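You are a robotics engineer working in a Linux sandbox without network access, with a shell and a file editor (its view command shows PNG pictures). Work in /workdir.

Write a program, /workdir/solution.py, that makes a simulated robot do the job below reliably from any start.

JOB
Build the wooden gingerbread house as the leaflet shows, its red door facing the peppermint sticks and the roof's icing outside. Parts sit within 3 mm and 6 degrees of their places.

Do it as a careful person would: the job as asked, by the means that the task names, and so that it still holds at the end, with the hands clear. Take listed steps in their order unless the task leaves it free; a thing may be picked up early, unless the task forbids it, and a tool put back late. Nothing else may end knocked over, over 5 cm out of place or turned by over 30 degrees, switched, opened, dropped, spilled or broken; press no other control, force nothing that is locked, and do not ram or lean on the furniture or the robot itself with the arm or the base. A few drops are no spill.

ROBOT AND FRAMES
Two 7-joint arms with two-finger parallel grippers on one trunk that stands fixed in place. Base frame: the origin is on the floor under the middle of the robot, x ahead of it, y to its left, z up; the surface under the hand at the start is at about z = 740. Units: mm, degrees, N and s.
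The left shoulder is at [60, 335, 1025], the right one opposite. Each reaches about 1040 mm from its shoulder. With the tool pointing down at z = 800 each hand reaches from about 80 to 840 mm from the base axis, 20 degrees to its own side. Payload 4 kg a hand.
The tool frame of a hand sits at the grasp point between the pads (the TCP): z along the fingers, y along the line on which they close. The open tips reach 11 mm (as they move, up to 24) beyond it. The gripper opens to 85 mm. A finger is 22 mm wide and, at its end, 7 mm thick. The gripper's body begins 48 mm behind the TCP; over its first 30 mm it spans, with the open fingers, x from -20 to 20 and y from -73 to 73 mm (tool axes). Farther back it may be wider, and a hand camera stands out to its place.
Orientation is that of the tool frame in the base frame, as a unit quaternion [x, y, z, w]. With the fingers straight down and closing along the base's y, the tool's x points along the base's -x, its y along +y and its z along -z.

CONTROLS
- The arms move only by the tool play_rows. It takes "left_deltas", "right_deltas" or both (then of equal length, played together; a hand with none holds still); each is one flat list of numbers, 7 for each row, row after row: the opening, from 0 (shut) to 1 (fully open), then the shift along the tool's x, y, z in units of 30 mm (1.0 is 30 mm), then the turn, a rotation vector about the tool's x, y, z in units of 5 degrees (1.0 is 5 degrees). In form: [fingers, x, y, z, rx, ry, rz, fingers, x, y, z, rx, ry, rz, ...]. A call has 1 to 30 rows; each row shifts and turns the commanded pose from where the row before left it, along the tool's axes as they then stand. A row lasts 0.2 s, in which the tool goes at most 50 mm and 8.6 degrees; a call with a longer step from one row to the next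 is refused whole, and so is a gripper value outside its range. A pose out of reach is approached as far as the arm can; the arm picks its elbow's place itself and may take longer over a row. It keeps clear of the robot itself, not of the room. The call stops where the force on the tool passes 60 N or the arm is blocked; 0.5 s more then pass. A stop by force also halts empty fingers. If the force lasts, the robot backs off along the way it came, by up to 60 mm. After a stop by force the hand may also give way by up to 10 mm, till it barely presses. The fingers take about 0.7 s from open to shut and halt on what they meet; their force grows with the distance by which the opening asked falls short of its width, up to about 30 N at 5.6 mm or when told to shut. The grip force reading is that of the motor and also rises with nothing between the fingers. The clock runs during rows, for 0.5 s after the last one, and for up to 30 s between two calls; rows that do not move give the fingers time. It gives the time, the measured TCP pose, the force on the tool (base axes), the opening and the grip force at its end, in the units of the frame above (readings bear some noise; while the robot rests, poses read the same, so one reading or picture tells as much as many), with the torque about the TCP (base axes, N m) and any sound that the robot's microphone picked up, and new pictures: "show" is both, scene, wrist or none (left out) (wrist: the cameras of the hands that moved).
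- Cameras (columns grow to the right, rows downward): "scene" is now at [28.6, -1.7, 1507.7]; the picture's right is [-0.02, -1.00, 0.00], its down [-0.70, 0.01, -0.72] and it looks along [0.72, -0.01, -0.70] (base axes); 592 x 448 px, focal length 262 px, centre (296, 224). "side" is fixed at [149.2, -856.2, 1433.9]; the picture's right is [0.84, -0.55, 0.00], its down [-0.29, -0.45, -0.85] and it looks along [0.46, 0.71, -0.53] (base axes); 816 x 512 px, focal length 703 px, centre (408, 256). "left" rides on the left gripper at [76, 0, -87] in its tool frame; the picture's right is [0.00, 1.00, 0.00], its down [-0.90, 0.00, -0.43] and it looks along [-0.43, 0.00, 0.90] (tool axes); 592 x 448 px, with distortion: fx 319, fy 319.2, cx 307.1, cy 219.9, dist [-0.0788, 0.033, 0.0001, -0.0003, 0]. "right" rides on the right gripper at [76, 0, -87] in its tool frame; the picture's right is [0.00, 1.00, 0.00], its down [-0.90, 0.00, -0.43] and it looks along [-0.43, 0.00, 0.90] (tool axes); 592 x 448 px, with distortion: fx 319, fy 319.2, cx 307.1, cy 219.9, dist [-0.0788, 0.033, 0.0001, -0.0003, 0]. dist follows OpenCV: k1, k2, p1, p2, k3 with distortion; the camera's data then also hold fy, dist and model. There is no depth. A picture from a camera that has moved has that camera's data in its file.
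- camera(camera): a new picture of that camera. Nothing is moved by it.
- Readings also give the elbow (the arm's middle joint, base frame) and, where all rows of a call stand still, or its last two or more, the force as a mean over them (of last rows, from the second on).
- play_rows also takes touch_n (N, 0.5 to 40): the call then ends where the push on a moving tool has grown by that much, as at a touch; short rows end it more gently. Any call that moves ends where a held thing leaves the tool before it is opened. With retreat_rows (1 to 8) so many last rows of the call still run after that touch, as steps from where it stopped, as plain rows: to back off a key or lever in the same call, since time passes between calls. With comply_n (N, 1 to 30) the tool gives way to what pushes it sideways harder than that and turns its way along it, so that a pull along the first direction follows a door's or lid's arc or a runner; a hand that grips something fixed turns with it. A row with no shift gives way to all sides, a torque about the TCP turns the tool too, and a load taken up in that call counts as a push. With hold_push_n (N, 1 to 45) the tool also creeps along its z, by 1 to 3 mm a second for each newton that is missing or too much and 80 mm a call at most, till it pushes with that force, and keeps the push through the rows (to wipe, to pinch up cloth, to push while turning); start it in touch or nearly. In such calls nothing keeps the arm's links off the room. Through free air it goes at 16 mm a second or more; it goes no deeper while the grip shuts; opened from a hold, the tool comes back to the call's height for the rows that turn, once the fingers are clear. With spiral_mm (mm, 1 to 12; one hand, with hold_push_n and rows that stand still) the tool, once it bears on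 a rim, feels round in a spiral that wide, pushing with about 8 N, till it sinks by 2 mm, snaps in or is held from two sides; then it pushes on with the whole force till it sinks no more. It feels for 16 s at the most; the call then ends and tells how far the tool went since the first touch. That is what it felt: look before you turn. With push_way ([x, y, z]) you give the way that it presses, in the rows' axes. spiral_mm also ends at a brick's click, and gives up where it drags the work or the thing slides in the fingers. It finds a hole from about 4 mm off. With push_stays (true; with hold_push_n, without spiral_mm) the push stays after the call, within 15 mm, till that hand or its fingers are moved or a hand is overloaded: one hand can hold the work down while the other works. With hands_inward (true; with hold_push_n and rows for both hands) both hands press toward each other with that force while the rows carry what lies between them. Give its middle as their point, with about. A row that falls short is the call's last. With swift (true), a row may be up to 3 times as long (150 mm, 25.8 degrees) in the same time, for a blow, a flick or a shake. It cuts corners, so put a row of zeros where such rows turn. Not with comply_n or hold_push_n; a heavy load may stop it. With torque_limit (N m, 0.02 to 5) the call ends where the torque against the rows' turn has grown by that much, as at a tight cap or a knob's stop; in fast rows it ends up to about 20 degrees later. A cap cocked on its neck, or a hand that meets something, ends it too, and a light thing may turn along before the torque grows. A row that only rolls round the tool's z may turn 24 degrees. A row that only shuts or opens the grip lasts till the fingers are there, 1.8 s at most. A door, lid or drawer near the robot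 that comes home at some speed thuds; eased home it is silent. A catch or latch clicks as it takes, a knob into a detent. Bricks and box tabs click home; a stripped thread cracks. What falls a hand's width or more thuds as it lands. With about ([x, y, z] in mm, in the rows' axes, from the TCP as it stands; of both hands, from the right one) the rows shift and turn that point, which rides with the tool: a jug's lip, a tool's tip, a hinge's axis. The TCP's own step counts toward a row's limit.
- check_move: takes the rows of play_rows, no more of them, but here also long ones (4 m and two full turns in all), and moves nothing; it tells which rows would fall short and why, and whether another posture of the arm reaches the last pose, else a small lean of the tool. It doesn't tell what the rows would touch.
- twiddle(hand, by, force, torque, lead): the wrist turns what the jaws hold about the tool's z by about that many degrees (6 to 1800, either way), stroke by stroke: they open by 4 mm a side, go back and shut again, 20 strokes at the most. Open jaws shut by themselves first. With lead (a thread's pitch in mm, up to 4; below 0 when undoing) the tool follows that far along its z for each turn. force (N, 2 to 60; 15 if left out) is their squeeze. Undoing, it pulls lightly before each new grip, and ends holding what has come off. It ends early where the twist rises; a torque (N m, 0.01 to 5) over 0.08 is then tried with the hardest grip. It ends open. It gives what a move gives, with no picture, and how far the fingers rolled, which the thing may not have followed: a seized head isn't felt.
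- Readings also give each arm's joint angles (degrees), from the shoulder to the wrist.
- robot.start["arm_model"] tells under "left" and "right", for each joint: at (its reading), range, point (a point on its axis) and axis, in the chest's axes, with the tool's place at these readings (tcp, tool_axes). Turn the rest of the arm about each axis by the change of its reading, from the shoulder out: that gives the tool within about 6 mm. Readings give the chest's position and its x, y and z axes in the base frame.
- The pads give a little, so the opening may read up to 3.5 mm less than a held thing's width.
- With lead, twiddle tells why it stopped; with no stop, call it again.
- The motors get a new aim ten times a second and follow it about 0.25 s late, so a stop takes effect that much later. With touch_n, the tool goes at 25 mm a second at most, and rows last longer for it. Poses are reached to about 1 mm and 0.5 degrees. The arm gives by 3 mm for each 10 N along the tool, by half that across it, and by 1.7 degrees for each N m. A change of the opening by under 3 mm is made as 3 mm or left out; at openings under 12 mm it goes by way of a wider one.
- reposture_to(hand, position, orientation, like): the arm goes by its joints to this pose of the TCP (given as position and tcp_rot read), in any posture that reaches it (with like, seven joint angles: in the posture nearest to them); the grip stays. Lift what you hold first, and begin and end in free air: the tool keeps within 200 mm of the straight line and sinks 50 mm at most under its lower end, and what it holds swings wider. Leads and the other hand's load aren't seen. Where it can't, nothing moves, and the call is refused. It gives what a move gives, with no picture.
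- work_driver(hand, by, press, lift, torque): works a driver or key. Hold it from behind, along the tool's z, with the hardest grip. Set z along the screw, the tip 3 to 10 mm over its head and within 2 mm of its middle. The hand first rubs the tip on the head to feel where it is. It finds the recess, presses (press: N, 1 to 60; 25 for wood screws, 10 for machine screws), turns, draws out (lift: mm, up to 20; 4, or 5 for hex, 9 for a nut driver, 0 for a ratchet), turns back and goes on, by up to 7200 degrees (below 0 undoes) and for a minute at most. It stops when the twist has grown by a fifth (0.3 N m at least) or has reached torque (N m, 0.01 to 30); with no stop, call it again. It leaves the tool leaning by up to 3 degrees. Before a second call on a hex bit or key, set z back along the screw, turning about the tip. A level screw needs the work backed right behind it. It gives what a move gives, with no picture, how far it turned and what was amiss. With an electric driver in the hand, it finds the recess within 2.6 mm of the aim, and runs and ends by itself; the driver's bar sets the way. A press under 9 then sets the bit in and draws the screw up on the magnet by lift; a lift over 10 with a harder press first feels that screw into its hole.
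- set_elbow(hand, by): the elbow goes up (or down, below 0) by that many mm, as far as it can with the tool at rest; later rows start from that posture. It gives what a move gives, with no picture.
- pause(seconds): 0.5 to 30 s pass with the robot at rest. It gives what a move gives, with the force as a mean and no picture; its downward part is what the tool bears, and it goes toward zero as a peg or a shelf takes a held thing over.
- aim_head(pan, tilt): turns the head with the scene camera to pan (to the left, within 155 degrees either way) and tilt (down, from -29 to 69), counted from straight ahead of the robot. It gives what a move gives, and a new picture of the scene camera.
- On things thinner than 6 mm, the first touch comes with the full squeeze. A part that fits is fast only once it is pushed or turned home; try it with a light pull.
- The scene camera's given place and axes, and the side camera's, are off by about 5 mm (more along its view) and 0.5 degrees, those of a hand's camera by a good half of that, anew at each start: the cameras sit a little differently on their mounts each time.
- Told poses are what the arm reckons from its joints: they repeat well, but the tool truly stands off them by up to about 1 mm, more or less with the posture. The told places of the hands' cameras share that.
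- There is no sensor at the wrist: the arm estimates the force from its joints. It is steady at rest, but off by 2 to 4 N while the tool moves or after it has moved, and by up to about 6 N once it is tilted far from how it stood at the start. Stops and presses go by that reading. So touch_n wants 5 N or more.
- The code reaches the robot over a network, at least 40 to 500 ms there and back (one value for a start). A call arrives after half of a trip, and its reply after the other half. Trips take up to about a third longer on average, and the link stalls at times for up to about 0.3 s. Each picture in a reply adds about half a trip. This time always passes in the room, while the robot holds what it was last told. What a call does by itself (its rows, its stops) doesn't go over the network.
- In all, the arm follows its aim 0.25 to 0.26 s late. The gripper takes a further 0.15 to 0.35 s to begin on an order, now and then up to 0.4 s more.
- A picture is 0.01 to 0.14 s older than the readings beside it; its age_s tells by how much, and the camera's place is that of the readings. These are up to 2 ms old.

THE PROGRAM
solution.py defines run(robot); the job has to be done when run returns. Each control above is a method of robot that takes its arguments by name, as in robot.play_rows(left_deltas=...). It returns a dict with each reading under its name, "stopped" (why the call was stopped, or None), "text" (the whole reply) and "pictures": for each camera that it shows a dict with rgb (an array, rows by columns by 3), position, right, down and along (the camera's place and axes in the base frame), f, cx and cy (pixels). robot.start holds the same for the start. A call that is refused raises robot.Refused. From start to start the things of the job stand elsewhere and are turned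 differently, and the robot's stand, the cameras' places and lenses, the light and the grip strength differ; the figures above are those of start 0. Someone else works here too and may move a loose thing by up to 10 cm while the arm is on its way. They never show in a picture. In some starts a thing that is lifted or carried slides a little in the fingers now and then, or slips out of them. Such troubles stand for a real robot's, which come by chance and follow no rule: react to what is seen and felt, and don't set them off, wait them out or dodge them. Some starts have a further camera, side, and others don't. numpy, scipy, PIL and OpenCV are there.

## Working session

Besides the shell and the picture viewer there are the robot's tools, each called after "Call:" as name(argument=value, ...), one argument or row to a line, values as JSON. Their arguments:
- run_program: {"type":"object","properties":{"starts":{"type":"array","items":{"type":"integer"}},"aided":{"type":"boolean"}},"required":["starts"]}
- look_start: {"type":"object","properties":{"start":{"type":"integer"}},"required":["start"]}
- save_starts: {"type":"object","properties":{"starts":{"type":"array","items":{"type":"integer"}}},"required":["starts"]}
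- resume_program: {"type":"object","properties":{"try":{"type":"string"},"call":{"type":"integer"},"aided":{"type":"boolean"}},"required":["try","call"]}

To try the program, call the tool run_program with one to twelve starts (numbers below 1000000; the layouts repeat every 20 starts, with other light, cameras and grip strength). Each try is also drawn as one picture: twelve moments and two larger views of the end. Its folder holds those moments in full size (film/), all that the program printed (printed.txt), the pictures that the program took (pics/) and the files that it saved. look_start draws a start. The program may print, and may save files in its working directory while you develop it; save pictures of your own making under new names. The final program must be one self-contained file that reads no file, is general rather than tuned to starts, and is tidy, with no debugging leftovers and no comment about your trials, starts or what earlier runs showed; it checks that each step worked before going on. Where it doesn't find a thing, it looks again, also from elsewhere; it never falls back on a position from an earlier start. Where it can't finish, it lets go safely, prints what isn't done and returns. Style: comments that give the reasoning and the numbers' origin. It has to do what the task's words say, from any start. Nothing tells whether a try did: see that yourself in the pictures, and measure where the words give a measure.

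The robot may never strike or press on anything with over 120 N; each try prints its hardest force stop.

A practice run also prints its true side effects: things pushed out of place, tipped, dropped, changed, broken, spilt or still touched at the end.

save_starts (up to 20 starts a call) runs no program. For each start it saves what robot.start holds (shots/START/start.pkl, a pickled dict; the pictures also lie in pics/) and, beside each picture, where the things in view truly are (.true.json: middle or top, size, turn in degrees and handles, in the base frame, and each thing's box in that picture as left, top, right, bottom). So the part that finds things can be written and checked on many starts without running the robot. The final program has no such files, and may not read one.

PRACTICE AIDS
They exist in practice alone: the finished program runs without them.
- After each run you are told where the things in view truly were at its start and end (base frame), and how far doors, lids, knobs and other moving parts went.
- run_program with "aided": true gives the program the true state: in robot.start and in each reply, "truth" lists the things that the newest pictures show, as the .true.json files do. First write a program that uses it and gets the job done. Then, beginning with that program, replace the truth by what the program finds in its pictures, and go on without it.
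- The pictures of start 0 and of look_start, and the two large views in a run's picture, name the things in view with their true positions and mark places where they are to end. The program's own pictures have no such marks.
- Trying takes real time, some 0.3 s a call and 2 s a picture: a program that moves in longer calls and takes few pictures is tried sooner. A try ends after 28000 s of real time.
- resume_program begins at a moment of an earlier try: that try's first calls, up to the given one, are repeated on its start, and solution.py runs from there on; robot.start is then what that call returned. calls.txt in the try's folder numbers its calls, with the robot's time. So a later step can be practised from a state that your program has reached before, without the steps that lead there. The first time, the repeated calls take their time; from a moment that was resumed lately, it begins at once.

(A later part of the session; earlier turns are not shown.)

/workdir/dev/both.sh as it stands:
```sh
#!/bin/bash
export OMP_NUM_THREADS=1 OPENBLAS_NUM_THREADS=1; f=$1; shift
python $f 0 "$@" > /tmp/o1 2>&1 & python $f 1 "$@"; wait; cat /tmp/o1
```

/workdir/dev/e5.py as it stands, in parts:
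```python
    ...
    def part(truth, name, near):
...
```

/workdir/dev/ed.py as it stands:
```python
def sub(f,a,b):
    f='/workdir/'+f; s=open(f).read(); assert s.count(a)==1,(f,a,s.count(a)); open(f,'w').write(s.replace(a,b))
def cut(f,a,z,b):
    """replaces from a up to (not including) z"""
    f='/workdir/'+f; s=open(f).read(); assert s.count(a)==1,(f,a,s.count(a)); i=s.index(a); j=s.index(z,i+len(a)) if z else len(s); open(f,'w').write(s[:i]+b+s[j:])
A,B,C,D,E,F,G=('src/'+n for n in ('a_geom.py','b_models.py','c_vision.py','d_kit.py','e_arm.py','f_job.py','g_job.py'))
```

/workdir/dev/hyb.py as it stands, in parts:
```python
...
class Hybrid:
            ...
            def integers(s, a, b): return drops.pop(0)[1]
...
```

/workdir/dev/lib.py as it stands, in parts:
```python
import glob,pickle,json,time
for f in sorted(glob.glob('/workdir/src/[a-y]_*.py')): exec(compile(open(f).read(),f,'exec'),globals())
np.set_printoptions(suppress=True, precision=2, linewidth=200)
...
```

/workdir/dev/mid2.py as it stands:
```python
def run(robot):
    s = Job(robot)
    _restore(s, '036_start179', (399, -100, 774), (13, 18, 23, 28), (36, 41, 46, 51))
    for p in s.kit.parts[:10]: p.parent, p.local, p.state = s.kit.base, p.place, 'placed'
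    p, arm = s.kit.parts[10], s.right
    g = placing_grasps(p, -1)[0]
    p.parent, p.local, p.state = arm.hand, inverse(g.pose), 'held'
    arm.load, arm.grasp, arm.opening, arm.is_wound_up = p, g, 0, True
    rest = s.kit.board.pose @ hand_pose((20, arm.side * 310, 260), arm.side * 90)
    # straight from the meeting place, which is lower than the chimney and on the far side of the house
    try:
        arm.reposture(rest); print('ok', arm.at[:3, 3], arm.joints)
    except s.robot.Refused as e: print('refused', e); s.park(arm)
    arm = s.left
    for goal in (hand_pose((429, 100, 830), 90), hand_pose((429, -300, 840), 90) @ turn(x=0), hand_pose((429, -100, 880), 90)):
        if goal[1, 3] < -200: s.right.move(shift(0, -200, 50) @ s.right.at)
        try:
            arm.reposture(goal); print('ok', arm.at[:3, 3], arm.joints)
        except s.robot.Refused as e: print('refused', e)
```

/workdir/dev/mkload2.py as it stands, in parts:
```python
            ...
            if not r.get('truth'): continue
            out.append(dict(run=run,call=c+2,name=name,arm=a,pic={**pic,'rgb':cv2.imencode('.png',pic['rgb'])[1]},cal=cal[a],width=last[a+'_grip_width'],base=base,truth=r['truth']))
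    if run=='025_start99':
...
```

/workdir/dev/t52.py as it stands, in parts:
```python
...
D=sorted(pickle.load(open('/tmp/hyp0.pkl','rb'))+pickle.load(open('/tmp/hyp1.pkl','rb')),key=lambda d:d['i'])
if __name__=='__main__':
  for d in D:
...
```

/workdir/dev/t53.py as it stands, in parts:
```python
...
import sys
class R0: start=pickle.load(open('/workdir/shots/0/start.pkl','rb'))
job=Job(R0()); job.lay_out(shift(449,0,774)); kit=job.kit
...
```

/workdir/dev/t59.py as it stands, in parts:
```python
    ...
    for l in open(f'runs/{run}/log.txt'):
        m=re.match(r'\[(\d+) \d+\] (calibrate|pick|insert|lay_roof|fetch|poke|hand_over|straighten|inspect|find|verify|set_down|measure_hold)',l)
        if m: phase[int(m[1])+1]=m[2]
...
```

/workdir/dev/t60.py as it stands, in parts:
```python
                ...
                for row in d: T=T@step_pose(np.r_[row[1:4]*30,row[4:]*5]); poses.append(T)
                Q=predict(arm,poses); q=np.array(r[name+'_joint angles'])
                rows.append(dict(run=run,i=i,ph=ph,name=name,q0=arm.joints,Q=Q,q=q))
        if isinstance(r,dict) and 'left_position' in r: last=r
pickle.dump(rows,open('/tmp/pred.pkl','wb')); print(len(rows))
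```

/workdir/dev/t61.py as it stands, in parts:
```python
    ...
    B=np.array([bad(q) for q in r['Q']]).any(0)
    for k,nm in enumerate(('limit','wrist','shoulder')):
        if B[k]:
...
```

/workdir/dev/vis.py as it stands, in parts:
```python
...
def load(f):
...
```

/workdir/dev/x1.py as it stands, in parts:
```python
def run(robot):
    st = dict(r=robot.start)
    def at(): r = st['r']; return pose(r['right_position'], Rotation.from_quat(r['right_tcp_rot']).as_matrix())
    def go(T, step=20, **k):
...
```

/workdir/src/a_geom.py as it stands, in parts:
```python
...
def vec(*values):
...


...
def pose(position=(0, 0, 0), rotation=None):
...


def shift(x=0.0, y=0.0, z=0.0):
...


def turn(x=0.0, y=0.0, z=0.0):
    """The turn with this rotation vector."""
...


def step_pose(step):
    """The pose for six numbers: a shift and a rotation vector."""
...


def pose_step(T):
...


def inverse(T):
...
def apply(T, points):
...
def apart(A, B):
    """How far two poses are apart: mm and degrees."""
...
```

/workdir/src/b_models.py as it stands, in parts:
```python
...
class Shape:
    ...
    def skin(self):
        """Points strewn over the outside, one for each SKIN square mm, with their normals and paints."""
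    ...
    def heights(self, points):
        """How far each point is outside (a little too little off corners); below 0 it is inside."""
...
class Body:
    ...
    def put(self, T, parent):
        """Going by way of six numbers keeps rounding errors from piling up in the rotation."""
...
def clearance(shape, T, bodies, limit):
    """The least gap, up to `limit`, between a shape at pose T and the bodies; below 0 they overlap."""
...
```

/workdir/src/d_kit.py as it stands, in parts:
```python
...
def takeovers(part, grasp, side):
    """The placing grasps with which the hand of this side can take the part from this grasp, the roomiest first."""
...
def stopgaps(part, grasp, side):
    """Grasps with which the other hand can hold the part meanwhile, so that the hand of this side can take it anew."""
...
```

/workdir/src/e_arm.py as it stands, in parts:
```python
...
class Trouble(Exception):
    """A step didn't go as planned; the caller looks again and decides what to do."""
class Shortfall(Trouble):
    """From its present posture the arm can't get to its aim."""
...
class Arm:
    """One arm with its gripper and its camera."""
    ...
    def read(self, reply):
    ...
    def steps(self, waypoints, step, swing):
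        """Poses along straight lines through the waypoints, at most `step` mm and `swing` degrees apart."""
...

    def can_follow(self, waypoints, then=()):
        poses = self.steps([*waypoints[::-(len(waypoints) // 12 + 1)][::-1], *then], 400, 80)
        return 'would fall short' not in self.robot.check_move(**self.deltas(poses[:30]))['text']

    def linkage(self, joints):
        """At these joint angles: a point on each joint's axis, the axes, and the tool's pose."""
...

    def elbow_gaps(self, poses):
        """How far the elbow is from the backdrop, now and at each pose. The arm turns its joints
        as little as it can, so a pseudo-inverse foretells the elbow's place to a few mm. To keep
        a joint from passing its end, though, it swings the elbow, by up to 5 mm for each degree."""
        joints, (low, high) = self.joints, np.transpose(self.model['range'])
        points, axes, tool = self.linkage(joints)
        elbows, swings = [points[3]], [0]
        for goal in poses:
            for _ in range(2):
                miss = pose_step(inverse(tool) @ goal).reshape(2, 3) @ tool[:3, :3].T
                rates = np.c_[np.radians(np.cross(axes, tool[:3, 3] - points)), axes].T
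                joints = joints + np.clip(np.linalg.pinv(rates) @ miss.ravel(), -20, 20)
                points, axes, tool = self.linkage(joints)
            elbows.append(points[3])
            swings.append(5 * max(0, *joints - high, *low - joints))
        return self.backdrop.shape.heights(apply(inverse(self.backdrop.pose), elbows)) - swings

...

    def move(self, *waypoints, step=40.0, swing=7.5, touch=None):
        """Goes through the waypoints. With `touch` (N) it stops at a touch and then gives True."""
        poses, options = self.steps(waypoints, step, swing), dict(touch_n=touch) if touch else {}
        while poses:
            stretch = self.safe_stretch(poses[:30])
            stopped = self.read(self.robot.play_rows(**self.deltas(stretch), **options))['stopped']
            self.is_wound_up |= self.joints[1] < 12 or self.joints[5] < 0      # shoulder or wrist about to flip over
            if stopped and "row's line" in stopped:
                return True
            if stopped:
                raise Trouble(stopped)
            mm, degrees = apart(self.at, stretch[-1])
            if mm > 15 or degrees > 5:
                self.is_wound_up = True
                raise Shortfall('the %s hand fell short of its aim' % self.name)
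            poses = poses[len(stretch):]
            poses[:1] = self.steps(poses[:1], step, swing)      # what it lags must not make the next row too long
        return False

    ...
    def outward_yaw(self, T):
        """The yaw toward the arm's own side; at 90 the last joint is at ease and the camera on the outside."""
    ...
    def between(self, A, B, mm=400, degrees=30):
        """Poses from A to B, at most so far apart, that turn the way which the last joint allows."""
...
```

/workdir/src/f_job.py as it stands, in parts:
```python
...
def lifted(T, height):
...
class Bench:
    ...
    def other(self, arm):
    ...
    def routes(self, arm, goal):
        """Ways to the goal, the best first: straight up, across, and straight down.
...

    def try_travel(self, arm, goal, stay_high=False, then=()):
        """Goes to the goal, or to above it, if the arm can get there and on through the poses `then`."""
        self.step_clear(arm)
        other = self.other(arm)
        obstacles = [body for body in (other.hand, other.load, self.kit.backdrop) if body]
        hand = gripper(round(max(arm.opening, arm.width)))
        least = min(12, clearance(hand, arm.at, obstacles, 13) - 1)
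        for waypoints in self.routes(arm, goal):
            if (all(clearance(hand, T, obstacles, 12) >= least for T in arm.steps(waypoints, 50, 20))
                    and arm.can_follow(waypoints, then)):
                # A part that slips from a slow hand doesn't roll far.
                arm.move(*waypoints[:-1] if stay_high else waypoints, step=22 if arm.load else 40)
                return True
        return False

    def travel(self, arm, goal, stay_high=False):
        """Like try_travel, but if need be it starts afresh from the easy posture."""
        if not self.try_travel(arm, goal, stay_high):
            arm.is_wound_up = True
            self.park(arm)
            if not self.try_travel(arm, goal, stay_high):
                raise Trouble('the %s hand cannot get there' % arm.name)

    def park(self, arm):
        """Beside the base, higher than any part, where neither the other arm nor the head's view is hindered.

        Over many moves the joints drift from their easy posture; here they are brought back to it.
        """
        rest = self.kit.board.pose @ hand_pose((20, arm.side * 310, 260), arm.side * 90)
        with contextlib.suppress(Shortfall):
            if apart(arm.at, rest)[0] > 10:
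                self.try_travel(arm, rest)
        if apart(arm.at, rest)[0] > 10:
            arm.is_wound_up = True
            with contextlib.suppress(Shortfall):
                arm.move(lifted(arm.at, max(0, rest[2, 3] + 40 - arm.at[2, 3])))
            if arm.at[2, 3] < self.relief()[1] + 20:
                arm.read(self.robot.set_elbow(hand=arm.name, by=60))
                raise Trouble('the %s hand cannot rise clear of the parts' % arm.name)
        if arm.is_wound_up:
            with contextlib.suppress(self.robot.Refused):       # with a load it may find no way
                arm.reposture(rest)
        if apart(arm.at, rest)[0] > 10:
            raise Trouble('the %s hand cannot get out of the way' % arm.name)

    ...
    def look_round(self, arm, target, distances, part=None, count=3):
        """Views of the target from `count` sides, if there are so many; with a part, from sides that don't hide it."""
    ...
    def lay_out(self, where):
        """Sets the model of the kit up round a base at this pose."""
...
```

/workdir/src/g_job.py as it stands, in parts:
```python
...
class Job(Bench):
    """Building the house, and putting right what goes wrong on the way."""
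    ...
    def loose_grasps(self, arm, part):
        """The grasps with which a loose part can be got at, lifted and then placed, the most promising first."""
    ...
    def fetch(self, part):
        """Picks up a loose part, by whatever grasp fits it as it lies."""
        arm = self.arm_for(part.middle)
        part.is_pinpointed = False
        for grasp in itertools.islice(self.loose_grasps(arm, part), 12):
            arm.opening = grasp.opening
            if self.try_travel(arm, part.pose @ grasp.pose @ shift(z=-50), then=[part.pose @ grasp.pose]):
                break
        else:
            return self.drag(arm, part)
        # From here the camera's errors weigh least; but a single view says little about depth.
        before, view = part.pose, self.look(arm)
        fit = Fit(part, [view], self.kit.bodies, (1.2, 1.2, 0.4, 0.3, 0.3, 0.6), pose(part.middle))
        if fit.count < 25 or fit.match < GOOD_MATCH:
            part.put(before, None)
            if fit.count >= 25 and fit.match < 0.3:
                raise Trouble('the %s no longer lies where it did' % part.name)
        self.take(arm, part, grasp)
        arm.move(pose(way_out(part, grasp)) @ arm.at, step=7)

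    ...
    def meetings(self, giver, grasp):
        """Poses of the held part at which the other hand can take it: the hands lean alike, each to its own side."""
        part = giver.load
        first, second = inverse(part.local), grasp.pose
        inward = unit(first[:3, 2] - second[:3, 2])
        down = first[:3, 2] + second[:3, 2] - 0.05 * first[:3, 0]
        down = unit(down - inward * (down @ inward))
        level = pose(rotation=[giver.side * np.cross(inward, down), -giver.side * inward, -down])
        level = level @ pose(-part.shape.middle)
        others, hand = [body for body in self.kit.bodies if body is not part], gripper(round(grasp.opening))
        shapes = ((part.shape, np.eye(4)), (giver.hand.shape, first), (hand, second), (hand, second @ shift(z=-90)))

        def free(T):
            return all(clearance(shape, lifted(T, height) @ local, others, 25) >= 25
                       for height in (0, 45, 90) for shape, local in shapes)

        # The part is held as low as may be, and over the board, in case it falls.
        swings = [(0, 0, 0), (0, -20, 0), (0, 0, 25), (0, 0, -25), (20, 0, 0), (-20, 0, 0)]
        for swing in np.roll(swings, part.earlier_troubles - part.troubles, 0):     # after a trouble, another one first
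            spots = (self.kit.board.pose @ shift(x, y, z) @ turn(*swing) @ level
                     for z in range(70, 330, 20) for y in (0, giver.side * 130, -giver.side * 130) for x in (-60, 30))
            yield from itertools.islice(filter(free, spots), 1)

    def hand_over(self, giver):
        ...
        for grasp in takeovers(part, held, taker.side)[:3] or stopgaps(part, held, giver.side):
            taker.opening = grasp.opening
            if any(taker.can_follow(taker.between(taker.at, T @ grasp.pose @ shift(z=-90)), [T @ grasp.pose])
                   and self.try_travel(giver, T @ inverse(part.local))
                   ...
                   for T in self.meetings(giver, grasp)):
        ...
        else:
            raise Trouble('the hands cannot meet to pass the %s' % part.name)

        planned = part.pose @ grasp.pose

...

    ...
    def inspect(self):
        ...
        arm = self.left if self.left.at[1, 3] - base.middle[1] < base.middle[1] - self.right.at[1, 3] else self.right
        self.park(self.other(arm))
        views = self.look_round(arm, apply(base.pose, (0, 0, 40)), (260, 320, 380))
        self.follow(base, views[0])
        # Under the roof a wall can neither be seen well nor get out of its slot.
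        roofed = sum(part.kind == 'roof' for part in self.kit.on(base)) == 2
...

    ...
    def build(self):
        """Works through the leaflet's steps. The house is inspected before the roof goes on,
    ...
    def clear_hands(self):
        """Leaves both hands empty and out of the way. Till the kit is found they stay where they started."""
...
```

```bash
cd /workdir; cat > dev/fake.py <<'E'
"""Offline kinematic stand-in: python dev/fake.py SRCDIR seed0 seed1 [plain]"""
import glob,pickle,sys,time,os,collections
os.environ['OMP_NUM_THREADS']='1'; os.environ['OPENBLAS_NUM_THREADS']='1'
SRC=sys.argv[1]
for f in sorted(glob.glob(SRC+'/[a-y]_*.py')): exec(compile(open(f).read(),f,'exec'),globals())
np.set_printoptions(suppress=True, precision=0, linewidth=200)
V=os.environ.get('V')
START=pickle.load(open('/workdir/shots/0/start.pkl','rb'))
class Fake:
    class Refused(Exception): pass
    def __init__(s):
        s.start=START; s.kin={n:Arm(s,n) for n in('left','right')}
        s.q={n:s.kin[n].joints.copy() for n in s.kin}; s.w=dict(left=85.,right=85.); s.between=dict(left=0,right=0)
        s.ev=collections.Counter(); s.calls=collections.Counter(); s.rows=0; s.job=None; s.ctx=[]
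        s.lo,s.hi=np.transpose(s.kin['left'].model['range'])
    def reply(s,stopped=None,text=''):
        r=dict(stopped=stopped,text=text)
        for n,a in s.kin.items():
            T=a.linkage(s.q[n])[2]
            r[n+'_position']=T[:3,3]; r[n+'_tcp_rot']=Rotation.from_matrix(T[:3,:3]).as_quat(); r[n+'_grip_width']=s.w[n]; r[n+'_joint angles']=s.q[n].copy()
        return r
    def solve(s,n,q,goal,it=4,pull=None):
        a=s.kin[n]; hit=False
        for _ in range(it):
            p,ax,T=a.linkage(q)
            miss=(pose_step(inverse(T)@goal).reshape(2,3)@T[:3,:3].T).ravel()
            J=np.c_[np.radians(np.cross(ax,T[:3,3]-p)),ax].T
            free=np.ones(7,bool); dq=np.zeros(7)
            for k in range(3):
                Jf=J[:,free]; rest=miss-J[:,~free]@dq[~free]
                dq[free]=Jf.T@np.linalg.solve(Jf@Jf.T+np.eye(6)*(1e-4 if free.all() else 0.02),rest)
                if pull is not None: dq+=(np.eye(7)-np.linalg.pinv(J)@J)@(pull-q)*0.5
                dq*=min(1,15/max(abs(dq).max(),1e-9))
                out=((q+dq>s.hi)|(q+dq<s.lo))&free
                if not out.any(): break
                hit=True; dq[out]=(np.clip(q+dq,s.lo,s.hi)-q)[out]; free&=~out
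            q=np.clip(q+dq,s.lo,s.hi)
            if abs(dq).max()<0.05: break
        return q,hit,apart(a.linkage(q)[2],goal)
    def note(s,what,n):
        s.ev[what]+=1
        if V: print('     !',what,n,'/'.join(s.ctx),s.q[n])
    def play_rows(s,left_deltas=None,right_deltas=None,touch_n=None):
        s.calls['play']+=1
        n='left' if left_deltas else 'right'; rows=np.reshape(left_deltas or right_deltas,(-1,7)); a=s.kin[n]
        T=a.linkage(s.q[n])[2]; ev=set(); was=s.q[n].copy()
        for r in rows:
            if np.linalg.norm(r[1:4])*30>50 or np.linalg.norm(r[4:])*5>8.6: raise s.Refused('row too long')
        for r in rows:
            s.rows+=1
            T=T@step_pose(np.r_[r[1:4]*30,r[4:]*5]); s.q[n],hit,(mm,dg)=s.solve(n,s.q[n],T)
            s.w[n]=max(r[0]*85,s.between[n]) if r[0]*85<s.w[n] else r[0]*85
            if r[0]*85>s.between[n]: s.between[n]=0 if s.job is None or getattr(s.job,n).load is None and 'take' not in s.ctx else s.between[n]
            if hit: ev.add('limit')
            if s.q[n][5]<0<=was[5]: ev.add('flip')
            if s.q[n][1]<-10<=was[1]: ev.add('shoulder')
            b=s.job.kit.backdrop
            if b.shape.heights(apply(inverse(b.pose),a.linkage(s.q[n])[0][3:4]))[0]<58: ev.add('WALL')
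            if mm>15 or dg>5: ev.add('short'); break
        for e in ev: s.note(e,n)
        return s.reply()
    def check_move(s,left_deltas=None,right_deltas=None):
        s.calls['check']+=1
        n='left' if left_deltas else 'right'; rows=np.reshape(left_deltas or right_deltas,(-1,7)); a=s.kin[n]
        q=s.q[n]; T=a.linkage(q)[2]
        for r in rows:
            step=np.r_[r[1:4]*30,r[4:]*5]; k=int(max(np.linalg.norm(step[:3])/60,np.linalg.norm(step[3:])/15))+1
            for j in range(1,k+1): q,hit,(mm,dg)=s.solve(n,q,T@step_pose(step*j/k),3 if j<k else 10)
            T=T@step_pose(step)
            if mm>5 or dg>3: return dict(text='would fall short')
        return dict(text='ok')
    def reposture_to(s,hand,position,like,orientation):
        s.calls['reposture']+=1
        if s.q[hand][5]<0: raise s.Refused('no way')
        goal=pose(position,Rotation.from_quat(orientation).as_matrix())
        q,_,(mm,dg)=s.solve(hand,np.array(like),goal,40,np.array(like))
        q,_,(mm,dg)=s.solve(hand,q,goal,10); assert mm<1
        s.q[hand]=q; return s.reply()
    def set_elbow(s,hand,by):
        s.calls['elbow']+=1
        a=s.kin[hand]; q=s.q[hand]; p,ax,goal=a.linkage(q); z0=p[3,2]
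        for _ in range(60):
            p,ax,T=a.linkage(q); J=np.c_[np.radians(np.cross(ax,T[:3,3]-p)),ax].T; nul=np.linalg.svd(J)[2][-1]
            dz=a.linkage(q+nul)[0][3,2]-p[3,2]
            if abs(dz)<0.1 or p[3,2]-z0>=by: break
            q2,hit,(mm,dg)=s.solve(hand,q+2*nul*np.sign(dz),goal)
            if hit or ((q2>s.hi)|(q2<s.lo)).any(): break
            q=q2
        s.q[hand]=q; return s.reply()
class Fit:
    match,count,step,information=0.9,100,np.zeros(6),np.eye(6)*50
    def __init__(s,*a,**k): pass
class J(Job):
    def look(s,arm): return 'view'
    def follow(s,*a,**k): return Fit()
    def pinpoint(s,*a): return True
    def seems_home(s,*a): return True
    def look_at_load(s,arm): return 0.
    def prepare(s,attempt): pass
    def find(s,part): part.state='loose'
    def take(s,arm,part,grasp):
        s.robot.between[arm.name]=grasp.width; Job.take(s,arm,part,grasp)
def wrap(name):
    f=getattr(J,name)
    def g(s,*a,**k):
        s.robot.ctx.append(name)
        if V and name not in('park','take'): print('  ',name,[x.name for x in a if hasattr(x,'name')],s.left.joints,s.right.joints)
        try: return f(s,*a,**k)
        finally: s.robot.ctx.pop()
    setattr(J,name,g)
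for n in 'pick insert lay_roof take fetch drag hand_over inspect set_down park close_views'.split(): wrap(n)
_move=Arm.move
def move(s,*w,touch=None,**k):
    ctx=s.robot.ctx
    if touch and ctx and ctx[-1] in('insert','lay_roof') and len(w)==2 and k.get('step') in(2,3):
        T=lifted(w[1],4 if ctx[-1]=='insert' else 6); _move(s,T,step=20); return True
    return _move(s,*w,**k)
Arm.move=move
def rests(p):
    P=p.shape.corners; H=ConvexHull(P); c=p.shape.skin[0].mean(0); out=[]
    for eq,s in zip(H.equations,H.simplices):
        n=eq[:3]; q=c-(n@c+eq[3])*n; A=P[s]; w=np.linalg.lstsq(np.vstack([A.T,np.ones(3)]),np.r_[q,1],rcond=None)[0]
        if w.min()>-0.02 and all(np.linalg.norm(n-k)>0.2 for k,_ in out) and -(n@c+eq[3])<(12 if p.kind in('gable','wall','roof','tree') else 19): out.append((n,eq[3]))
    return out
def lay(job,p,rng):
    kit=job.kit; R=rests(p)
    for _ in range(500):
        n,d=R[rng.integers(len(R))]
        T=turn(z=rng.uniform(0,360))@pose(rotation=Rotation.align_vectors([[0,0,-1]],[n])[0].as_matrix()); m=apply(T,p.shape.middle)
        xy=apply(kit.board.pose,(rng.uniform(-200,150),rng.uniform(-330,330),0))[:2]
        others=[b for b in kit.bodies if b is not p]
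        for z in (740,754,772,774):
            U=pose(vec(*(xy-m[:2]),z-d))@T
            if clearance(p.shape,lifted(U,1),others,1)>0.3: break
        else: continue
        c=apply(U,p.shape.middle); c[2]=z-1
        if min(b.shape.heights(apply(inverse(b.pose),[c+(dx,dy,0) for dx,dy in((8,0),(-8,0),(0,8),(0,-8))])).max() for b in others)>0: continue
        if clearance(p.shape,U,[b for b in others if isinstance(b,Part)],12)<12: continue
        p.put(U,None); p.state='loose'; p.is_pinpointed=False; return
    raise RuntimeError
def setup(rng,where=None):
    r=Fake(); job=r.job=J(r)
    job.lay_out(shift(*(where or (rng.choice([399,449,499]),rng.choice([-100,-50,0,50,100]))),774))
    for a in job.arms: job.park(a)
    r.ev.clear(); r.calls.clear(); r.rows=0
    return r,job
if __name__=='__main__':
  for seed in range(int(sys.argv[2]),int(sys.argv[3])):
    rng=np.random.default_rng(seed); t=time.process_time(); said=[]; out='ok'
    if 'plain' in sys.argv:
        r,job=setup(rng,((399,449,499)[seed%3],(-100,-50,0,50,100)[seed//3%5])); what='all'
    else:
        r,job=setup(rng); k=rng.integers(14); kit=job.kit; p=kit.parts[k]; what=p.name
        for o in kit.parts[:k]: o.parent,o.local,o.state=kit.base,o.place,'placed'
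        p.state='lost'; lay(job,p,rng); p.troubles=1
        rest=kit.parts[k+1:]; kit.parts=kit.parts[:k+1]+rest
        _adv=job.advance
        class Done(Exception): pass
        def adv(part):
            if part in rest: raise Done
            _adv(part)
        job.advance=adv
    _print=print
    def print(*a,**k):
        if len(a)==1 and 'again' in str(a[0]): said.append(a[0].split(';')[0]); V and _print(*a)
        else: _print(*a,**k)
    try: job.build()
    except Failure as e: out='FAIL '+str(e)
    except Exception as e:
        if type(e).__name__!='Done': raise
    job.clear_hands()
    print=_print
    print(seed,job.kit.base.pose[:2,3],what,out,dict(r.ev),'rows',r.rows,dict(r.calls),dict(collections.Counter(said)),'%.0fs'%(time.process_time()-t),flush=True)
E
(timeout 500 python dev/fake.py keep/src_036 0 15 plain > /tmp/f_old_plain.txt 2>&1 &) ; timeout 500 python dev/fake.py keep/src_036 0 12; cat /tmp/f_old_plain.txt
```

```text
0 [499.  50.] left stick ok {} rows 307 {'check': 15, 'play': 36, 'elbow': 1} {} 7s
1 [449.   0.] right tree ok {} rows 432 {'check': 20, 'play': 42} {'the right tree had to be moved clear': 1} 6s
2 [499. -50.] door gable ok {} rows 266 {'check': 13, 'play': 33, 'elbow': 2} {} 2s
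3 [ 499. -100.] right wall ok {} rows 319 {'check': 13, 'play': 36, 'elbow': 1} {} 4s
4 [499. 100.] yellow gumdrop ok {} rows 511 {'check': 23, 'play': 44} {'the yellow gumdrop had to be moved clear': 1} 45s
5 [499. 100.] window gable ok {} rows 331 {'check': 14, 'play': 33} {} 2s
6 [449.   0.] left stick ok {} rows 377 {'check': 13, 'play': 34} {} 7s
7 [499.  50.] left tree ok {} rows 281 {'check': 14, 'play': 34, 'elbow': 2} {} 2s
8 [499. -50.] left wall ok {} rows 304 {'check': 13, 'play': 31} {} 4s
9 [449. 100.] green gumdrop ok {} rows 577 {'check': 24, 'play': 56} {'the green gumdrop had to be moved clear': 1} 37s
10 [499. 100.] left wall ok {} rows 272 {'check': 14, 'play': 32, 'elbow': 1} {} 4s
11 [ 399. -100.] red gumdrop ok {'limit': 10, 'shoulder': 3, 'short': 3} rows 573 {'check': 51, 'play': 48, 'reposture': 3, 'elbow': 1} {'the right hand fell short of its aim': 3} 23s
0 [ 399. -100.] all ok {} rows 1173 {'check': 41, 'play': 199, 'reposture': 1} {} 5s
1 [ 449. -100.] all ok {} rows 1173 {'check': 42, 'play': 199} {} 5s
2 [ 499. -100.] all ok {} rows 1169 {'check': 42, 'play': 199} {} 6s
3 [399. -50.] all ok {} rows 1189 {'check': 43, 'play': 201, 'reposture': 4} {} 5s
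4 [449. -50.] all ok {} rows 1173 {'check': 41, 'play': 199} {} 5s
5 [499. -50.] all ok {'limit': 2} rows 1173 {'check': 42, 'play': 199} {} 6s
6 [399.   0.] all ok {} rows 1189 {'check': 43, 'play': 201, 'reposture': 4} {} 5s
7 [449.   0.] all ok {} rows 1173 {'check': 41, 'play': 199, 'reposture': 1} {} 5s
8 [499.   0.] all ok {} rows 1164 {'check': 44, 'play': 199} {} 5s
9 [399.  50.] all ok {} rows 1188 {'check': 43, 'play': 201, 'reposture': 3} {} 5s
10 [449.  50.] all ok {'limit': 2} rows 1173 {'check': 41, 'play': 199, 'reposture': 1} {} 5s
11 [499.  50.] all ok {} rows 1164 {'check': 43, 'play': 199} {} 5s
12 [399. 100.] all ok {} rows 1178 {'check': 42, 'play': 200, 'reposture': 2} {} 5s
13 [449. 100.] all ok {} rows 1170 {'check': 44, 'play': 200, 'reposture': 1} {} 5s
14 [499. 100.] all ok {} rows 1168 {'check': 43, 'play': 199} {} 5s
```

```bash
cd /workdir; (nohup python dev/fake.py keep/src_036 0 300 > /tmp/f_old.txt 2>&1 &)
python - <<'E'
exec(open('/workdir/dev/ed.py').read())
cut(E,'    def elbow_gaps(self, poses):','    def move(self','''    def foresee(self, poses):
        """The joint angles now and at each pose. The arm turns its joints as little as it can, so
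        a pseudo-inverse foretells them to a degree or two, as long as none of them comes to its end."""
        joints, postures = self.joints, [self.joints]
        points, axes, tool = self.linkage(joints)
        for goal in poses:
            for _ in range(2):
                miss = pose_step(inverse(tool) @ goal).reshape(2, 3) @ tool[:3, :3].T
                rates = np.c_[np.radians(np.cross(axes, tool[:3, 3] - points)), axes].T
                joints = joints + np.clip(np.linalg.pinv(rates) @ miss.ravel(), -20, 20)
                points, axes, tool = self.linkage(joints)
            postures.append(joints)
        return np.array(postures)

    def excess(self, postures):
        """For each posture, how far its worst joint is past its end; below 0 if all are inside their ranges."""
        low, high = np.transpose(self.model['range'])
        return np.maximum(postures - high, low - postures).max(1)

    def stays_at_ease(self, waypoints):
        """Whether no joint comes to its end on this way, and neither the shoulder nor the wrist flips over.
        From such postures the arm may find no way back. Where it is strained already, it must get no worse."""
        postures = self.foresee(self.steps(waypoints, 30, 7.5))
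        strain = np.max([self.excess(postures) + 3, -10 - postures[:, 1], 8 - postures[:, 5]], axis=0)
        return strain.max() <= max(0, strain[0] + 1)

    def safe_stretch(self, poses):
        """As many of the poses as leave the elbow room; where there are none, the elbow is first swung up and in."""
        for _ in range(4):
            postures = self.foresee(poses)
            elbows = apply(inverse(self.backdrop.pose), [self.linkage(joints)[0][3] for joints in postures])
            # To keep a joint from passing its end, the arm swings its elbow, by up to 5 mm for each degree.
            gaps = self.backdrop.shape.heights(elbows) - 5 * np.maximum(self.excess(postures), 0)
            # The elbow is 55 mm in radius; where it is too near already, it may at least go no nearer.
            tight = np.flatnonzero(gaps[1:] < min(90, gaps[0] - 3))
            if not len(tight) or tight[0] > 0:
                return poses[:tight[0]] if len(tight) else poses
            self.read(self.robot.set_elbow(hand=self.name, by=40))
            if abs(self.joints - postures[0]).max() < 1:
                break
        self.is_wound_up = True
        raise Shortfall('the %s elbow would meet the wall' % self.name)

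''')
sub(E,'''    def can_follow(self, waypoints, then=()):
        poses =''','''    def can_follow(self, waypoints, then=(), at_ease=True):
        """Whether the arm gets through the waypoints, which may be thinned out, and on through the poses `then`."""
        if at_ease and not self.stays_at_ease([*waypoints, *then]):
            return False
        poses =''')
sub(F,'''stay_high=False, then=()):
        """Goes to the goal, or''','''stay_high=False, then=(), at_ease=True):
        """Goes to the goal, or''')
sub(F,'and arm.can_follow(waypoints, then)):','and arm.can_follow(waypoints, then, at_ease)):')
sub(F,'''        """Like try_travel, but if need be it starts afresh from the easy posture."""
        if not self.try_travel(arm, goal, stay_high):
            arm.is_wound_up = True
            self.park(arm)
            if not self.try_travel(arm, goal, stay_high):''','''        """Like try_travel, but if need be it starts afresh from the easy posture, and at last puts up with strain."""
        if not self.try_travel(arm, goal, stay_high):
            arm.is_wound_up = True
            self.park(arm)
            if not any(self.try_travel(arm, goal, stay_high, at_ease=at_ease) for at_ease in (True, False)):''')
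E
python dev/fake.py src 0 15 plain
```

```text
0 [ 399. -100.] all ok {} rows 1173 {'check': 41, 'play': 199, 'reposture': 1} {} 6s
1 [ 449. -100.] all ok {} rows 1173 {'check': 41, 'play': 199} {} 6s
2 [ 499. -100.] all ok {} rows 1169 {'check': 41, 'play': 199} {} 6s
3 [399. -50.] all ok {} rows 1189 {'check': 43, 'play': 201, 'reposture': 4} {} 6s
4 [449. -50.] all ok {} rows 1173 {'check': 41, 'play': 199} {} 6s
5 [499. -50.] all ok {} rows 1169 {'check': 42, 'play': 199} {} 6s
6 [399.   0.] all ok {} rows 1189 {'check': 43, 'play': 201, 'reposture': 4} {} 6s
7 [449.   0.] all ok {} rows 1173 {'check': 41, 'play': 199, 'reposture': 1} {} 6s
8 [499.   0.] all ok {} rows 1164 {'check': 41, 'play': 199} {} 5s
9 [399.  50.] all ok {} rows 1188 {'check': 43, 'play': 201, 'reposture': 3} {} 6s
10 [449.  50.] all ok {} rows 1169 {'check': 41, 'play': 199, 'reposture': 1} {} 6s
11 [499.  50.] all ok {} rows 1164 {'check': 42, 'play': 199} {} 6s
12 [399. 100.] all ok {} rows 1178 {'check': 42, 'play': 200, 'reposture': 2} {} 6s
13 [449. 100.] all ok {} rows 1170 {'check': 42, 'play': 200, 'reposture': 1} {} 6s
14 [499. 100.] all ok {} rows 1168 {'check': 42, 'play': 199} {} 6s
```

```bash
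cd /workdir; python - <<'E'
exec(open('/workdir/dev/ed.py').read())
sub(F,'''        if apart(arm.at, rest)[0] > 10:
            raise Trouble('the %s hand cannot get out of the way' % arm.name)''','''        if apart(arm.at, rest)[0] > 10 and not self.try_travel(arm, rest, at_ease=False):
            raise Trouble('the %s hand cannot get out of the way' % arm.name)''')
sub(G,'''        self.park(self.other(arm))
        views = self.look_round(arm, apply(base.pose''','''        self.park(self.other(arm))
        if arm.is_wound_up:
            self.park(arm)
        views = self.look_round(arm, apply(base.pose''')
cut(G,'''            spots = (self.kit.board.pose @ shift(x, y, z)''','''        else:
            raise Trouble('the hands cannot meet''','''            spots = (self.kit.board.pose @ shift(x, y, z) @ turn(*swing) @ level for z in range(70, 330, 20)
                     for y in (0, giver.side * 130, -giver.side * 130) for x in (-60, 30, 90))
            yield from itertools.islice(filter(free, spots), 8)

    def hand_over(self, giver):
        """Passes the part to the other hand, which takes it for placing, or else so that it can pass it back."""
        part, taker = giver.load, self.other(giver)
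        held = giver.grasp._replace(pose=inverse(part.local))

        def meet(T, grasp):
            approach = T @ grasp.pose @ shift(z=-90)
            return (taker.can_follow(self.routes(taker, approach)[0], [T @ grasp.pose])
                    and self.try_travel(giver, T @ inverse(part.local))
                    and self.try_travel(taker, part.pose @ grasp.pose @ shift(z=-90)))

        for grasp in takeovers(part, held, taker.side)[:3] or stopgaps(part, held, giver.side):
            taker.opening = grasp.opening
            if any(meet(T, grasp) for T in self.meetings(giver, grasp)):
                break
''')
sub(G,'''            raise Trouble('the hands cannot meet''','''            giver.is_wound_up = True
            raise Trouble('the hands cannot meet''')
sub(G,'self.loose_grasps(arm, part), 12)','self.loose_grasps(arm, part), 30)')
E
rm -rf /tmp/srcA; cp -r src /tmp/srcA; timeout 570 python dev/fake.py /tmp/srcA 0 40 > /tmp/f_A.txt; cat /tmp/f_A.txt | grep -v ' ok {} .*{} '; echo; head -40 /tmp/f_old.txt | grep -v ' ok {} .*{} '
```

```text
1 [449.   0.] right tree ok {} rows 432 {'check': 20, 'play': 42} {'the right tree had to be moved clear': 1} 6s
4 [499. 100.] yellow gumdrop ok {} rows 511 {'check': 20, 'play': 44} {'the yellow gumdrop had to be moved clear': 1} 49s
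9 [449. 100.] green gumdrop FAIL the green gumdrop gave trouble too often {'limit': 17, 'flip': 1, 'short': 1} rows 620 {'check': 54, 'play': 75, 'elbow': 9, 'reposture': 16} {'the green gumdrop had to be moved clear': 1, 'the left elbow would meet the wall': 2, 'the left hand cannot get out of the way': 13} 44s
23 [399.  50.] left roof panel ok {'limit': 1} rows 336 {'check': 22, 'play': 41, 'elbow': 9, 'reposture': 2} {'the left elbow would meet the wall': 2} 7s
25 [ 449. -100.] red gumdrop ok {} rows 757 {'check': 30, 'play': 53, 'reposture': 1} {'the red gumdrop had to be moved clear': 3} 85s
33 [499.   0.] left roof panel ok {'limit': 4} rows 371 {'check': 23, 'play': 45, 'elbow': 8, 'reposture': 2} {'the left elbow would meet the wall': 2} 5s
35 [399. -50.] red gumdrop ok {} rows 386 {'check': 16, 'play': 32, 'reposture': 1} {'the red gumdrop had to be moved clear': 1} 79s

1 [449.   0.] right tree ok {} rows 432 {'check': 20, 'play': 42} {'the right tree had to be moved clear': 1} 5s
4 [499. 100.] yellow gumdrop ok {} rows 511 {'check': 23, 'play': 44} {'the yellow gumdrop had to be moved clear': 1} 46s
9 [449. 100.] green gumdrop ok {} rows 577 {'check': 24, 'play': 56} {'the green gumdrop had to be moved clear': 1} 38s
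11 [ 399. -100.] red gumdrop ok {'limit': 10, 'shoulder': 3, 'short': 3} rows 573 {'check': 51, 'play': 48, 'reposture': 3, 'elbow': 1} {'the right hand fell short of its aim': 3} 23s
12 [449. -50.] green gumdrop ok {'shoulder': 1} rows 407 {'check': 18, 'play': 45, 'reposture': 1} {} 13s
13 [499. 100.] red gumdrop ok {'shoulder': 1, 'flip': 1} rows 338 {'check': 16, 'play': 34, 'reposture': 1} {} 6s
16 [449.   0.] red gumdrop ok {'flip': 1, 'limit': 8} rows 382 {'check': 19, 'play': 45, 'elbow': 1, 'reposture': 4} {} 11s
21 [399.  50.] left roof panel ok {'flip': 1} rows 327 {'check': 13, 'play': 33, 'reposture': 1} {} 4s
23 [399.  50.] left roof panel ok {'flip': 1} rows 308 {'check': 13, 'play': 33, 'reposture': 1} {} 4s
24 [449. -50.] right tree ok {'limit': 2} rows 254 {'check': 13, 'play': 32} {} 4s
25 [ 449. -100.] red gumdrop ok {'flip': 1, 'limit': 3} rows 428 {'check': 20, 'play': 33, 'reposture': 1} {'the red gumdrop had to be moved clear': 1} 29s
34 [ 399. -100.] door gable ok {'flip': 1} rows 309 {'check': 13, 'play': 33, 'elbow': 1, 'reposture': 2} {} 2s
35 [399. -50.] red gumdrop ok {} rows 386 {'check': 16, 'play': 32, 'reposture': 1} {'the red gumdrop had to be moved clear': 1} 80s
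38 [399.   0.] right roof panel ok {'flip': 1} rows 350 {'check': 14, 'play': 36, 'reposture': 1} {} 4s
```

```bash
cd /workdir; V=1 python dev/fake.py /tmp/srcA 9 10 | head -50; V=1 python dev/fake.py /tmp/srcA 23 24 | head -30;  V=1 python dev/fake.py /tmp/srcA 33 34 | head -30
```

```text
   close_views ['left', 'green gumdrop'] [-49.  28. -58.  90.  24.  76.  78.] [-20.  29. -56.  88.  24.  76.  51.]
   fetch ['green gumdrop'] [ -5.  38. -25.  88.  18.  58. -25.] [-20.  29. -56.  88.  24.  76.  51.]
   drag ['left', 'green gumdrop'] [ -5.  38. -25.  88.  18.  58. -25.] [-20.  29. -56.  88.  24.  76.  51.]
the green gumdrop had to be moved clear; trying again
   inspect [] [-26.  54. -65.  97.  54.  65. 126.] [-20.  29. -56.  88.  24.  76.  51.]
   close_views ['left', 'green gumdrop'] [ 12.  51. -23.  53.   8.  96. -31.] [-20.  29. -56.  88.  24.  76.  51.]
   fetch ['green gumdrop'] [-24.  50. -64.  91.  47.  69. 131.] [-20.  29. -56.  88.  24.  76.  51.]
   hand_over ['left'] [ 14.  54. -10.  66.  20.  78. -53.] [-20.  29. -56.  88.  24.  76.  51.]
     ! limit left hand_over [-48.  69. -60.  91.  10.  51. 175.]
the left elbow would meet the wall; trying again
   hand_over ['left'] [-49.  28. -58.  90.  24.  76.  78.] [-20.  29. -56.  88.  24.  76.  51.]
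     ! limit left hand_over [-59.  52. -72. 104.  16.  43. 175.]
the left elbow would meet the wall; trying again
   hand_over ['left'] [-49.  28. -58.  90.  24.  76.  78.] [-20.  29. -56.  88.  24.  76.  51.]
     ! limit left hand_over [-78.  46. -80. 118.   3.  37. 175.]
   hand_over ['right'] [-37.  22. -38.  90.  14.  73.  88.] [ 19.  66. -45.  49.  -4.  64. -11.]
     ! flip left park [ -36.   37. -100.  121. -117.  -28.  155.]
the left hand cannot get out of the way; trying again
the left hand cannot get out of the way; trying again
   set_down ['left'] [ -36.   37. -100.  121. -117.  -28.  155.] [-22.  31. -61.  88.  27.  77.  49.]
     ! limit left set_down [ -35.   99. -125.  125.  -97. -117.  175.]
     ! short left set_down [ -35.   97. -123.  124.  -97. -117.  175.]
     ! limit left set_down [ -35.   97. -123.  124.  -97. -117.  175.]
     ! limit left set_down [ -36.  105. -117.  128.  -87. -117.  175.]
     ! limit left set_down [ -36.  104. -118.  128.  -88. -117.  175.]
     ! limit left set_down [ -36.  104. -118.  128.  -88. -117.  175.]
     ! limit left set_down [ -35.   97. -122.  126.  -97. -117.  172.]
   inspect [] [ -35.   97. -122.  126.  -97. -117.  172.] [-22.  31. -61.  88.  27.  77.  49.]
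     ! limit left inspect/park [ -38.   67. -134.  105. -119. -117.  175.]
the left hand cannot get out of the way; trying again
   inspect [] [ -38.   67. -134.  105. -119. -117.  175.] [-22.  31. -61.  88.  27.  77.  49.]
     ! limit left inspect/park [ -38.   67. -134.  105. -119. -117.  175.]
the left hand cannot get out of the way; trying again
   inspect [] [ -38.   67. -134.  105. -119. -117.  175.] [-22.  31. -61.  88.  27.  77.  49.]
     ! limit left inspect/park [ -38.   67. -134.  105. -119. -117.  175.]
the left hand cannot get out of the way; trying again
   inspect [] [ -38.   67. -134.  105. -119. -117.  175.] [-22.  31. -61.  88.  27.  77.  49.]
     ! limit left inspect/park [ -38.   67. -134.  105. -119. -117.  175.]
the left hand cannot get out of the way; trying again
   inspect [] [ -38.   67. -134.  105. -119. -117.  175.] [-22.  31. -61.  88.  27.  77.  49.]
     ! limit left inspect/park [ -38.   67. -134.  105. -119. -117.  175.]
the left hand cannot get out of the way; trying again
   inspect [] [ -38.   67. -134.  105. -119. -117.  175.] [-22.  31. -61.  88.  27.  77.  49.]
     ! limit left inspect/park [ -38.   67. -134.  105. -119. -117.  175.]
the left hand cannot get out of the way; trying again
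   inspect [] [ -38.   67. -134.  105. -119. -117.  175.] [-22.  31. -61.  88.  27.  77.  49.]
     ! limit left inspect/park [ -38.   67. -134.  105. -119. -117.  175.]
the left hand cannot get out of the way; trying again
   inspect [] [ -38.   67. -134.  105. -119. -117.  175.] [-22.  31. -61.  88.  27.  77.  49.]
the left hand cannot get out of the way; trying again
   close_views ['left', 'left roof panel'] [-50.  20. -60.  99.  18.  71.  76.] [-34.  21. -60.  99.  19.  72.  60.]
   fetch ['left roof panel'] [ -1.  46. -19.  82.   9.  74. -19.] [-34.  21. -60.  99.  19.  72.  60.]
   hand_over ['left'] [-18.  44. -52. 114.  49.  46.  90.] [-34.  21. -60.  99.  19.  72.  60.]
the left elbow would meet the wall; trying again
   hand_over ['left'] [-50.  20. -60.  99.  18.  71.  76.] [-34.  21. -60.  99.  19.  72.  60.]
the left elbow would meet the wall; trying again
   hand_over ['left'] [-50.  20. -60.  99.  18.  71.  76.] [-34.  21. -60.  99.  19.  72.  60.]
     ! limit left hand_over [-79.  34. -81. 133. -19.  26. 175.]
   lay_roof ['right', 'left roof panel'] [-36.  14. -40. 100.  10.  69.  84.] [ 10.  57. -45.  69. -10.  55.  -7.]
   inspect [] [-36.  14. -40. 100.  10.  69.  84.] [ 24.  32. -23.  81.   1.  59. -44.]
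23 [399.  50.] left roof panel ok {'limit': 1} rows 336 {'check': 22, 'play': 41, 'elbow': 9, 'reposture': 2} {'the left elbow would meet the wall': 2} 6s
   close_views ['right', 'left roof panel'] [-30.  33. -55.  81.  27.  79.  64.] [-30.  33. -55.  81.  27.  79.  64.]
   fetch ['left roof panel'] [-30.  33. -55.  81.  27.  79.  64.] [-12.  47. -27.  77.  22.  61. -19.]
   hand_over ['right'] [-30.  33. -55.  81.  27.  79.  64.] [-23.  64. -55.  73.  52.  69. 111.]
the left elbow would meet the wall; trying again
   hand_over ['right'] [-30.  33. -55.  81.  27.  79.  64.] [ -2.  78. -79.  60.  43.  51. 134.]
     ! limit left hand_over [-50.  30. -53. 105. -15.  47. 175.]
the left elbow would meet the wall; trying again
   hand_over ['right'] [-30.  33. -55.  81.  27.  79.  64.] [ -5.  61. -64.  91.  59.  20. 114.]
     ! limit left hand_over [-47.  34. -54. 106. -25.  38. 175.]
     ! limit right hand_over [ 18.  79. -83.   2.  36. 100. 175.]
     ! limit right hand_over/park [-31.  34. -57.  81.  29.  80.  63.]
   lay_roof ['left', 'left roof panel'] [-35.  42. -50. 107. -24.  24. 174.] [-31.  34. -57.  81.  29.  80.  63.]
   inspect [] [ 36.  44. -12.  56.  19.  92. 133.] [-31.  34. -57.  81.  29.  80.  63.]
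33 [499.   0.] left roof panel ok {'limit': 4} rows 371 {'check': 23, 'play': 45, 'elbow': 8, 'reposture': 2} {'the left elbow would meet the wall': 2} 5s
```

```bash
cd /workdir; python - <<'E'
exec(open('/workdir/dev/ed.py').read())
cut(E,'    def stays_at_ease(self','            # The elbow is 55 mm in radius','''    def elbow_gaps(self, postures):
        """For each posture, how far the elbow is from the backdrop. To keep a joint
        from passing its end, the arm swings its elbow, by up to 5 mm for each degree."""
        elbows = apply(inverse(self.backdrop.pose), [self.linkage(joints)[0][3] for joints in postures])
        return self.backdrop.shape.heights(elbows) - 5 * np.maximum(self.excess(postures), 0)

    def stays_at_ease(self, waypoints):
        """Whether no joint comes to its end on this way, and neither the shoulder nor the wrist flips over.
        From such postures the arm may find no way back. Where it is strained already, it must get no worse."""
        postures = self.foresee(self.steps(waypoints, 30, 7.5))
        strain = np.max([self.excess(postures) + 3, -10 - postures[:, 1], 8 - postures[:, 5],
                         (90 - self.elbow_gaps(postures)) / 5], axis=0)
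        return strain.max() <= max(0, strain[0] + 1)

    def safe_stretch(self, poses):
        """As many of the poses as leave the elbow room; where there are none, the elbow is first swung up and in."""
        for _ in range(4):
            postures = self.foresee(poses)
            gaps = self.elbow_gaps(postures)
''')
E
rm -rf /tmp/srcB; cp -r src /tmp/srcB; for s in 0 2 3 7 9 10 23 33; do python dev/fake.py /tmp/srcB $s $((s+1)); done; python dev/fake.py /tmp/srcB 0 15 plain; wc -l /tmp/f_old.txt
```

```text
0 [499.  50.] left stick ok {} rows 320 {'check': 14, 'play': 32, 'elbow': 1} {} 7s
2 [499. -50.] door gable ok {} rows 266 {'check': 13, 'play': 33, 'elbow': 2} {} 2s
3 [ 499. -100.] right wall ok {} rows 316 {'check': 13, 'play': 32} {} 5s
7 [499.  50.] left tree ok {} rows 291 {'check': 18, 'play': 32} {} 4s
9 [449. 100.] green gumdrop ok {} rows 577 {'check': 26, 'play': 56} {'the green gumdrop had to be moved clear': 1} 41s
10 [499. 100.] left wall ok {} rows 271 {'check': 14, 'play': 34} {} 5s
23 [399.  50.] left roof panel ok {} rows 344 {'check': 33, 'play': 34, 'reposture': 1} {} 9s
33 [499.   0.] left roof panel ok {} rows 290 {'check': 13, 'play': 32} {} 5s
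0 [ 399. -100.] all ok {} rows 1173 {'check': 41, 'play': 199, 'reposture': 1} {} 7s
1 [ 449. -100.] all ok {} rows 1173 {'check': 41, 'play': 199} {} 7s
2 [ 499. -100.] all ok {} rows 1169 {'check': 41, 'play': 199} {} 6s
3 [399. -50.] all ok {} rows 1221 {'check': 44, 'play': 202, 'reposture': 4} {} 6s
4 [449. -50.] all ok {} rows 1173 {'check': 41, 'play': 199} {} 6s
5 [499. -50.] all ok {} rows 1169 {'check': 42, 'play': 199} {} 6s
6 [399.   0.] all ok {} rows 1221 {'check': 44, 'play': 202, 'reposture': 4} {} 6s
7 [449.   0.] all ok {} rows 1173 {'check': 41, 'play': 199, 'reposture': 1} {} 6s
8 [499.   0.] all ok {} rows 1164 {'check': 41, 'play': 199} {} 6s
9 [399.  50.] all ok {} rows 1188 {'check': 43, 'play': 201, 'reposture': 3} {} 6s
10 [449.  50.] all ok {} rows 1169 {'check': 41, 'play': 199, 'reposture': 1} {} 6s
11 [499.  50.] all ok {} rows 1164 {'check': 42, 'play': 199} {} 6s
12 [399. 100.] all ok {} rows 1178 {'check': 42, 'play': 200, 'reposture': 2} {} 6s
13 [449. 100.] all ok {} rows 1170 {'check': 42, 'play': 200, 'reposture': 1} {} 6s
14 [499. 100.] all ok {} rows 1168 {'check': 42, 'play': 199} {} 6s
70 /tmp/f_old.txt
```

```bash
cd /workdir; cat > /tmp/patch.py <<'E'
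_sae=Arm.stays_at_ease
def sae(s,w):
    r=_sae(s,w)
    if not r and V:
        P=s.foresee(s.steps(w,30,7.5)); print('        not at ease',s.name,'/'.join(s.robot.ctx),'now',s.joints,'exc',s.excess(P).max().round(),'j2',P[:,1].min().round(),'j6',P[:,5].min().round(),'gap',s.elbow_gaps(P).min().round(),'goal',w[-1][:3,3],round(s.outward_yaw(w[-1])))
    return r
Arm.stays_at_ease=sae
E
python - <<'E'
s=open('/workdir/dev/fake.py').read()
s=s.replace("def rests(p):","if hasattr(Arm,'stays_at_ease'):\n"+''.join('    '+l+'\n' for l in open('/tmp/patch.py').read().splitlines())+"def rests(p):")
open('/workdir/dev/fake.py','w').write(s)
E
for s in 3 5 6 10 ; do V=1 python dev/fake.py /tmp/srcB $s $((s+1)) plain | grep -B1 -A1 'not at'; done;  (nohup python dev/fake.py /tmp/srcB 0 300 > /tmp/f_B.txt 2>&1 &)
```

```text
   inspect [] [-22.  33. -52.  80.  26.  79.  60.] [-14.  44. -70. 122.  68.  52. 100.]
        not at ease right inspect now [ 17.  43. -48.  61.  30.  87.  33.] exc 2.0 j2 43.0 j6 87.0 gap 393.0 goal [583. -50. 941.] 180
5 [499. -50.] all ok {} rows 1169 {'check': 42, 'play': 199} {} 7s
   inspect [] [-43.  27. -58.  91.  24.  75.  71.] [  6.  44. -66. 117.  66.  55.  86.]
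        not at ease right inspect now [ 31.  47. -46.  52.  32.  91.  24.] exc 3.0 j2 47.0 j6 90.0 gap 358.0 goal [533.  50. 941.] 180
10 [449.  50.] all ok {} rows 1169 {'check': 41, 'play': 199, 'reposture': 1} {} 7s
```

```bash
sleep 570; wc -l /tmp/f_old.txt /tmp/f_B.txt
```

```text
  107 /tmp/f_old.txt
   49 /tmp/f_B.txt
  156 total
```

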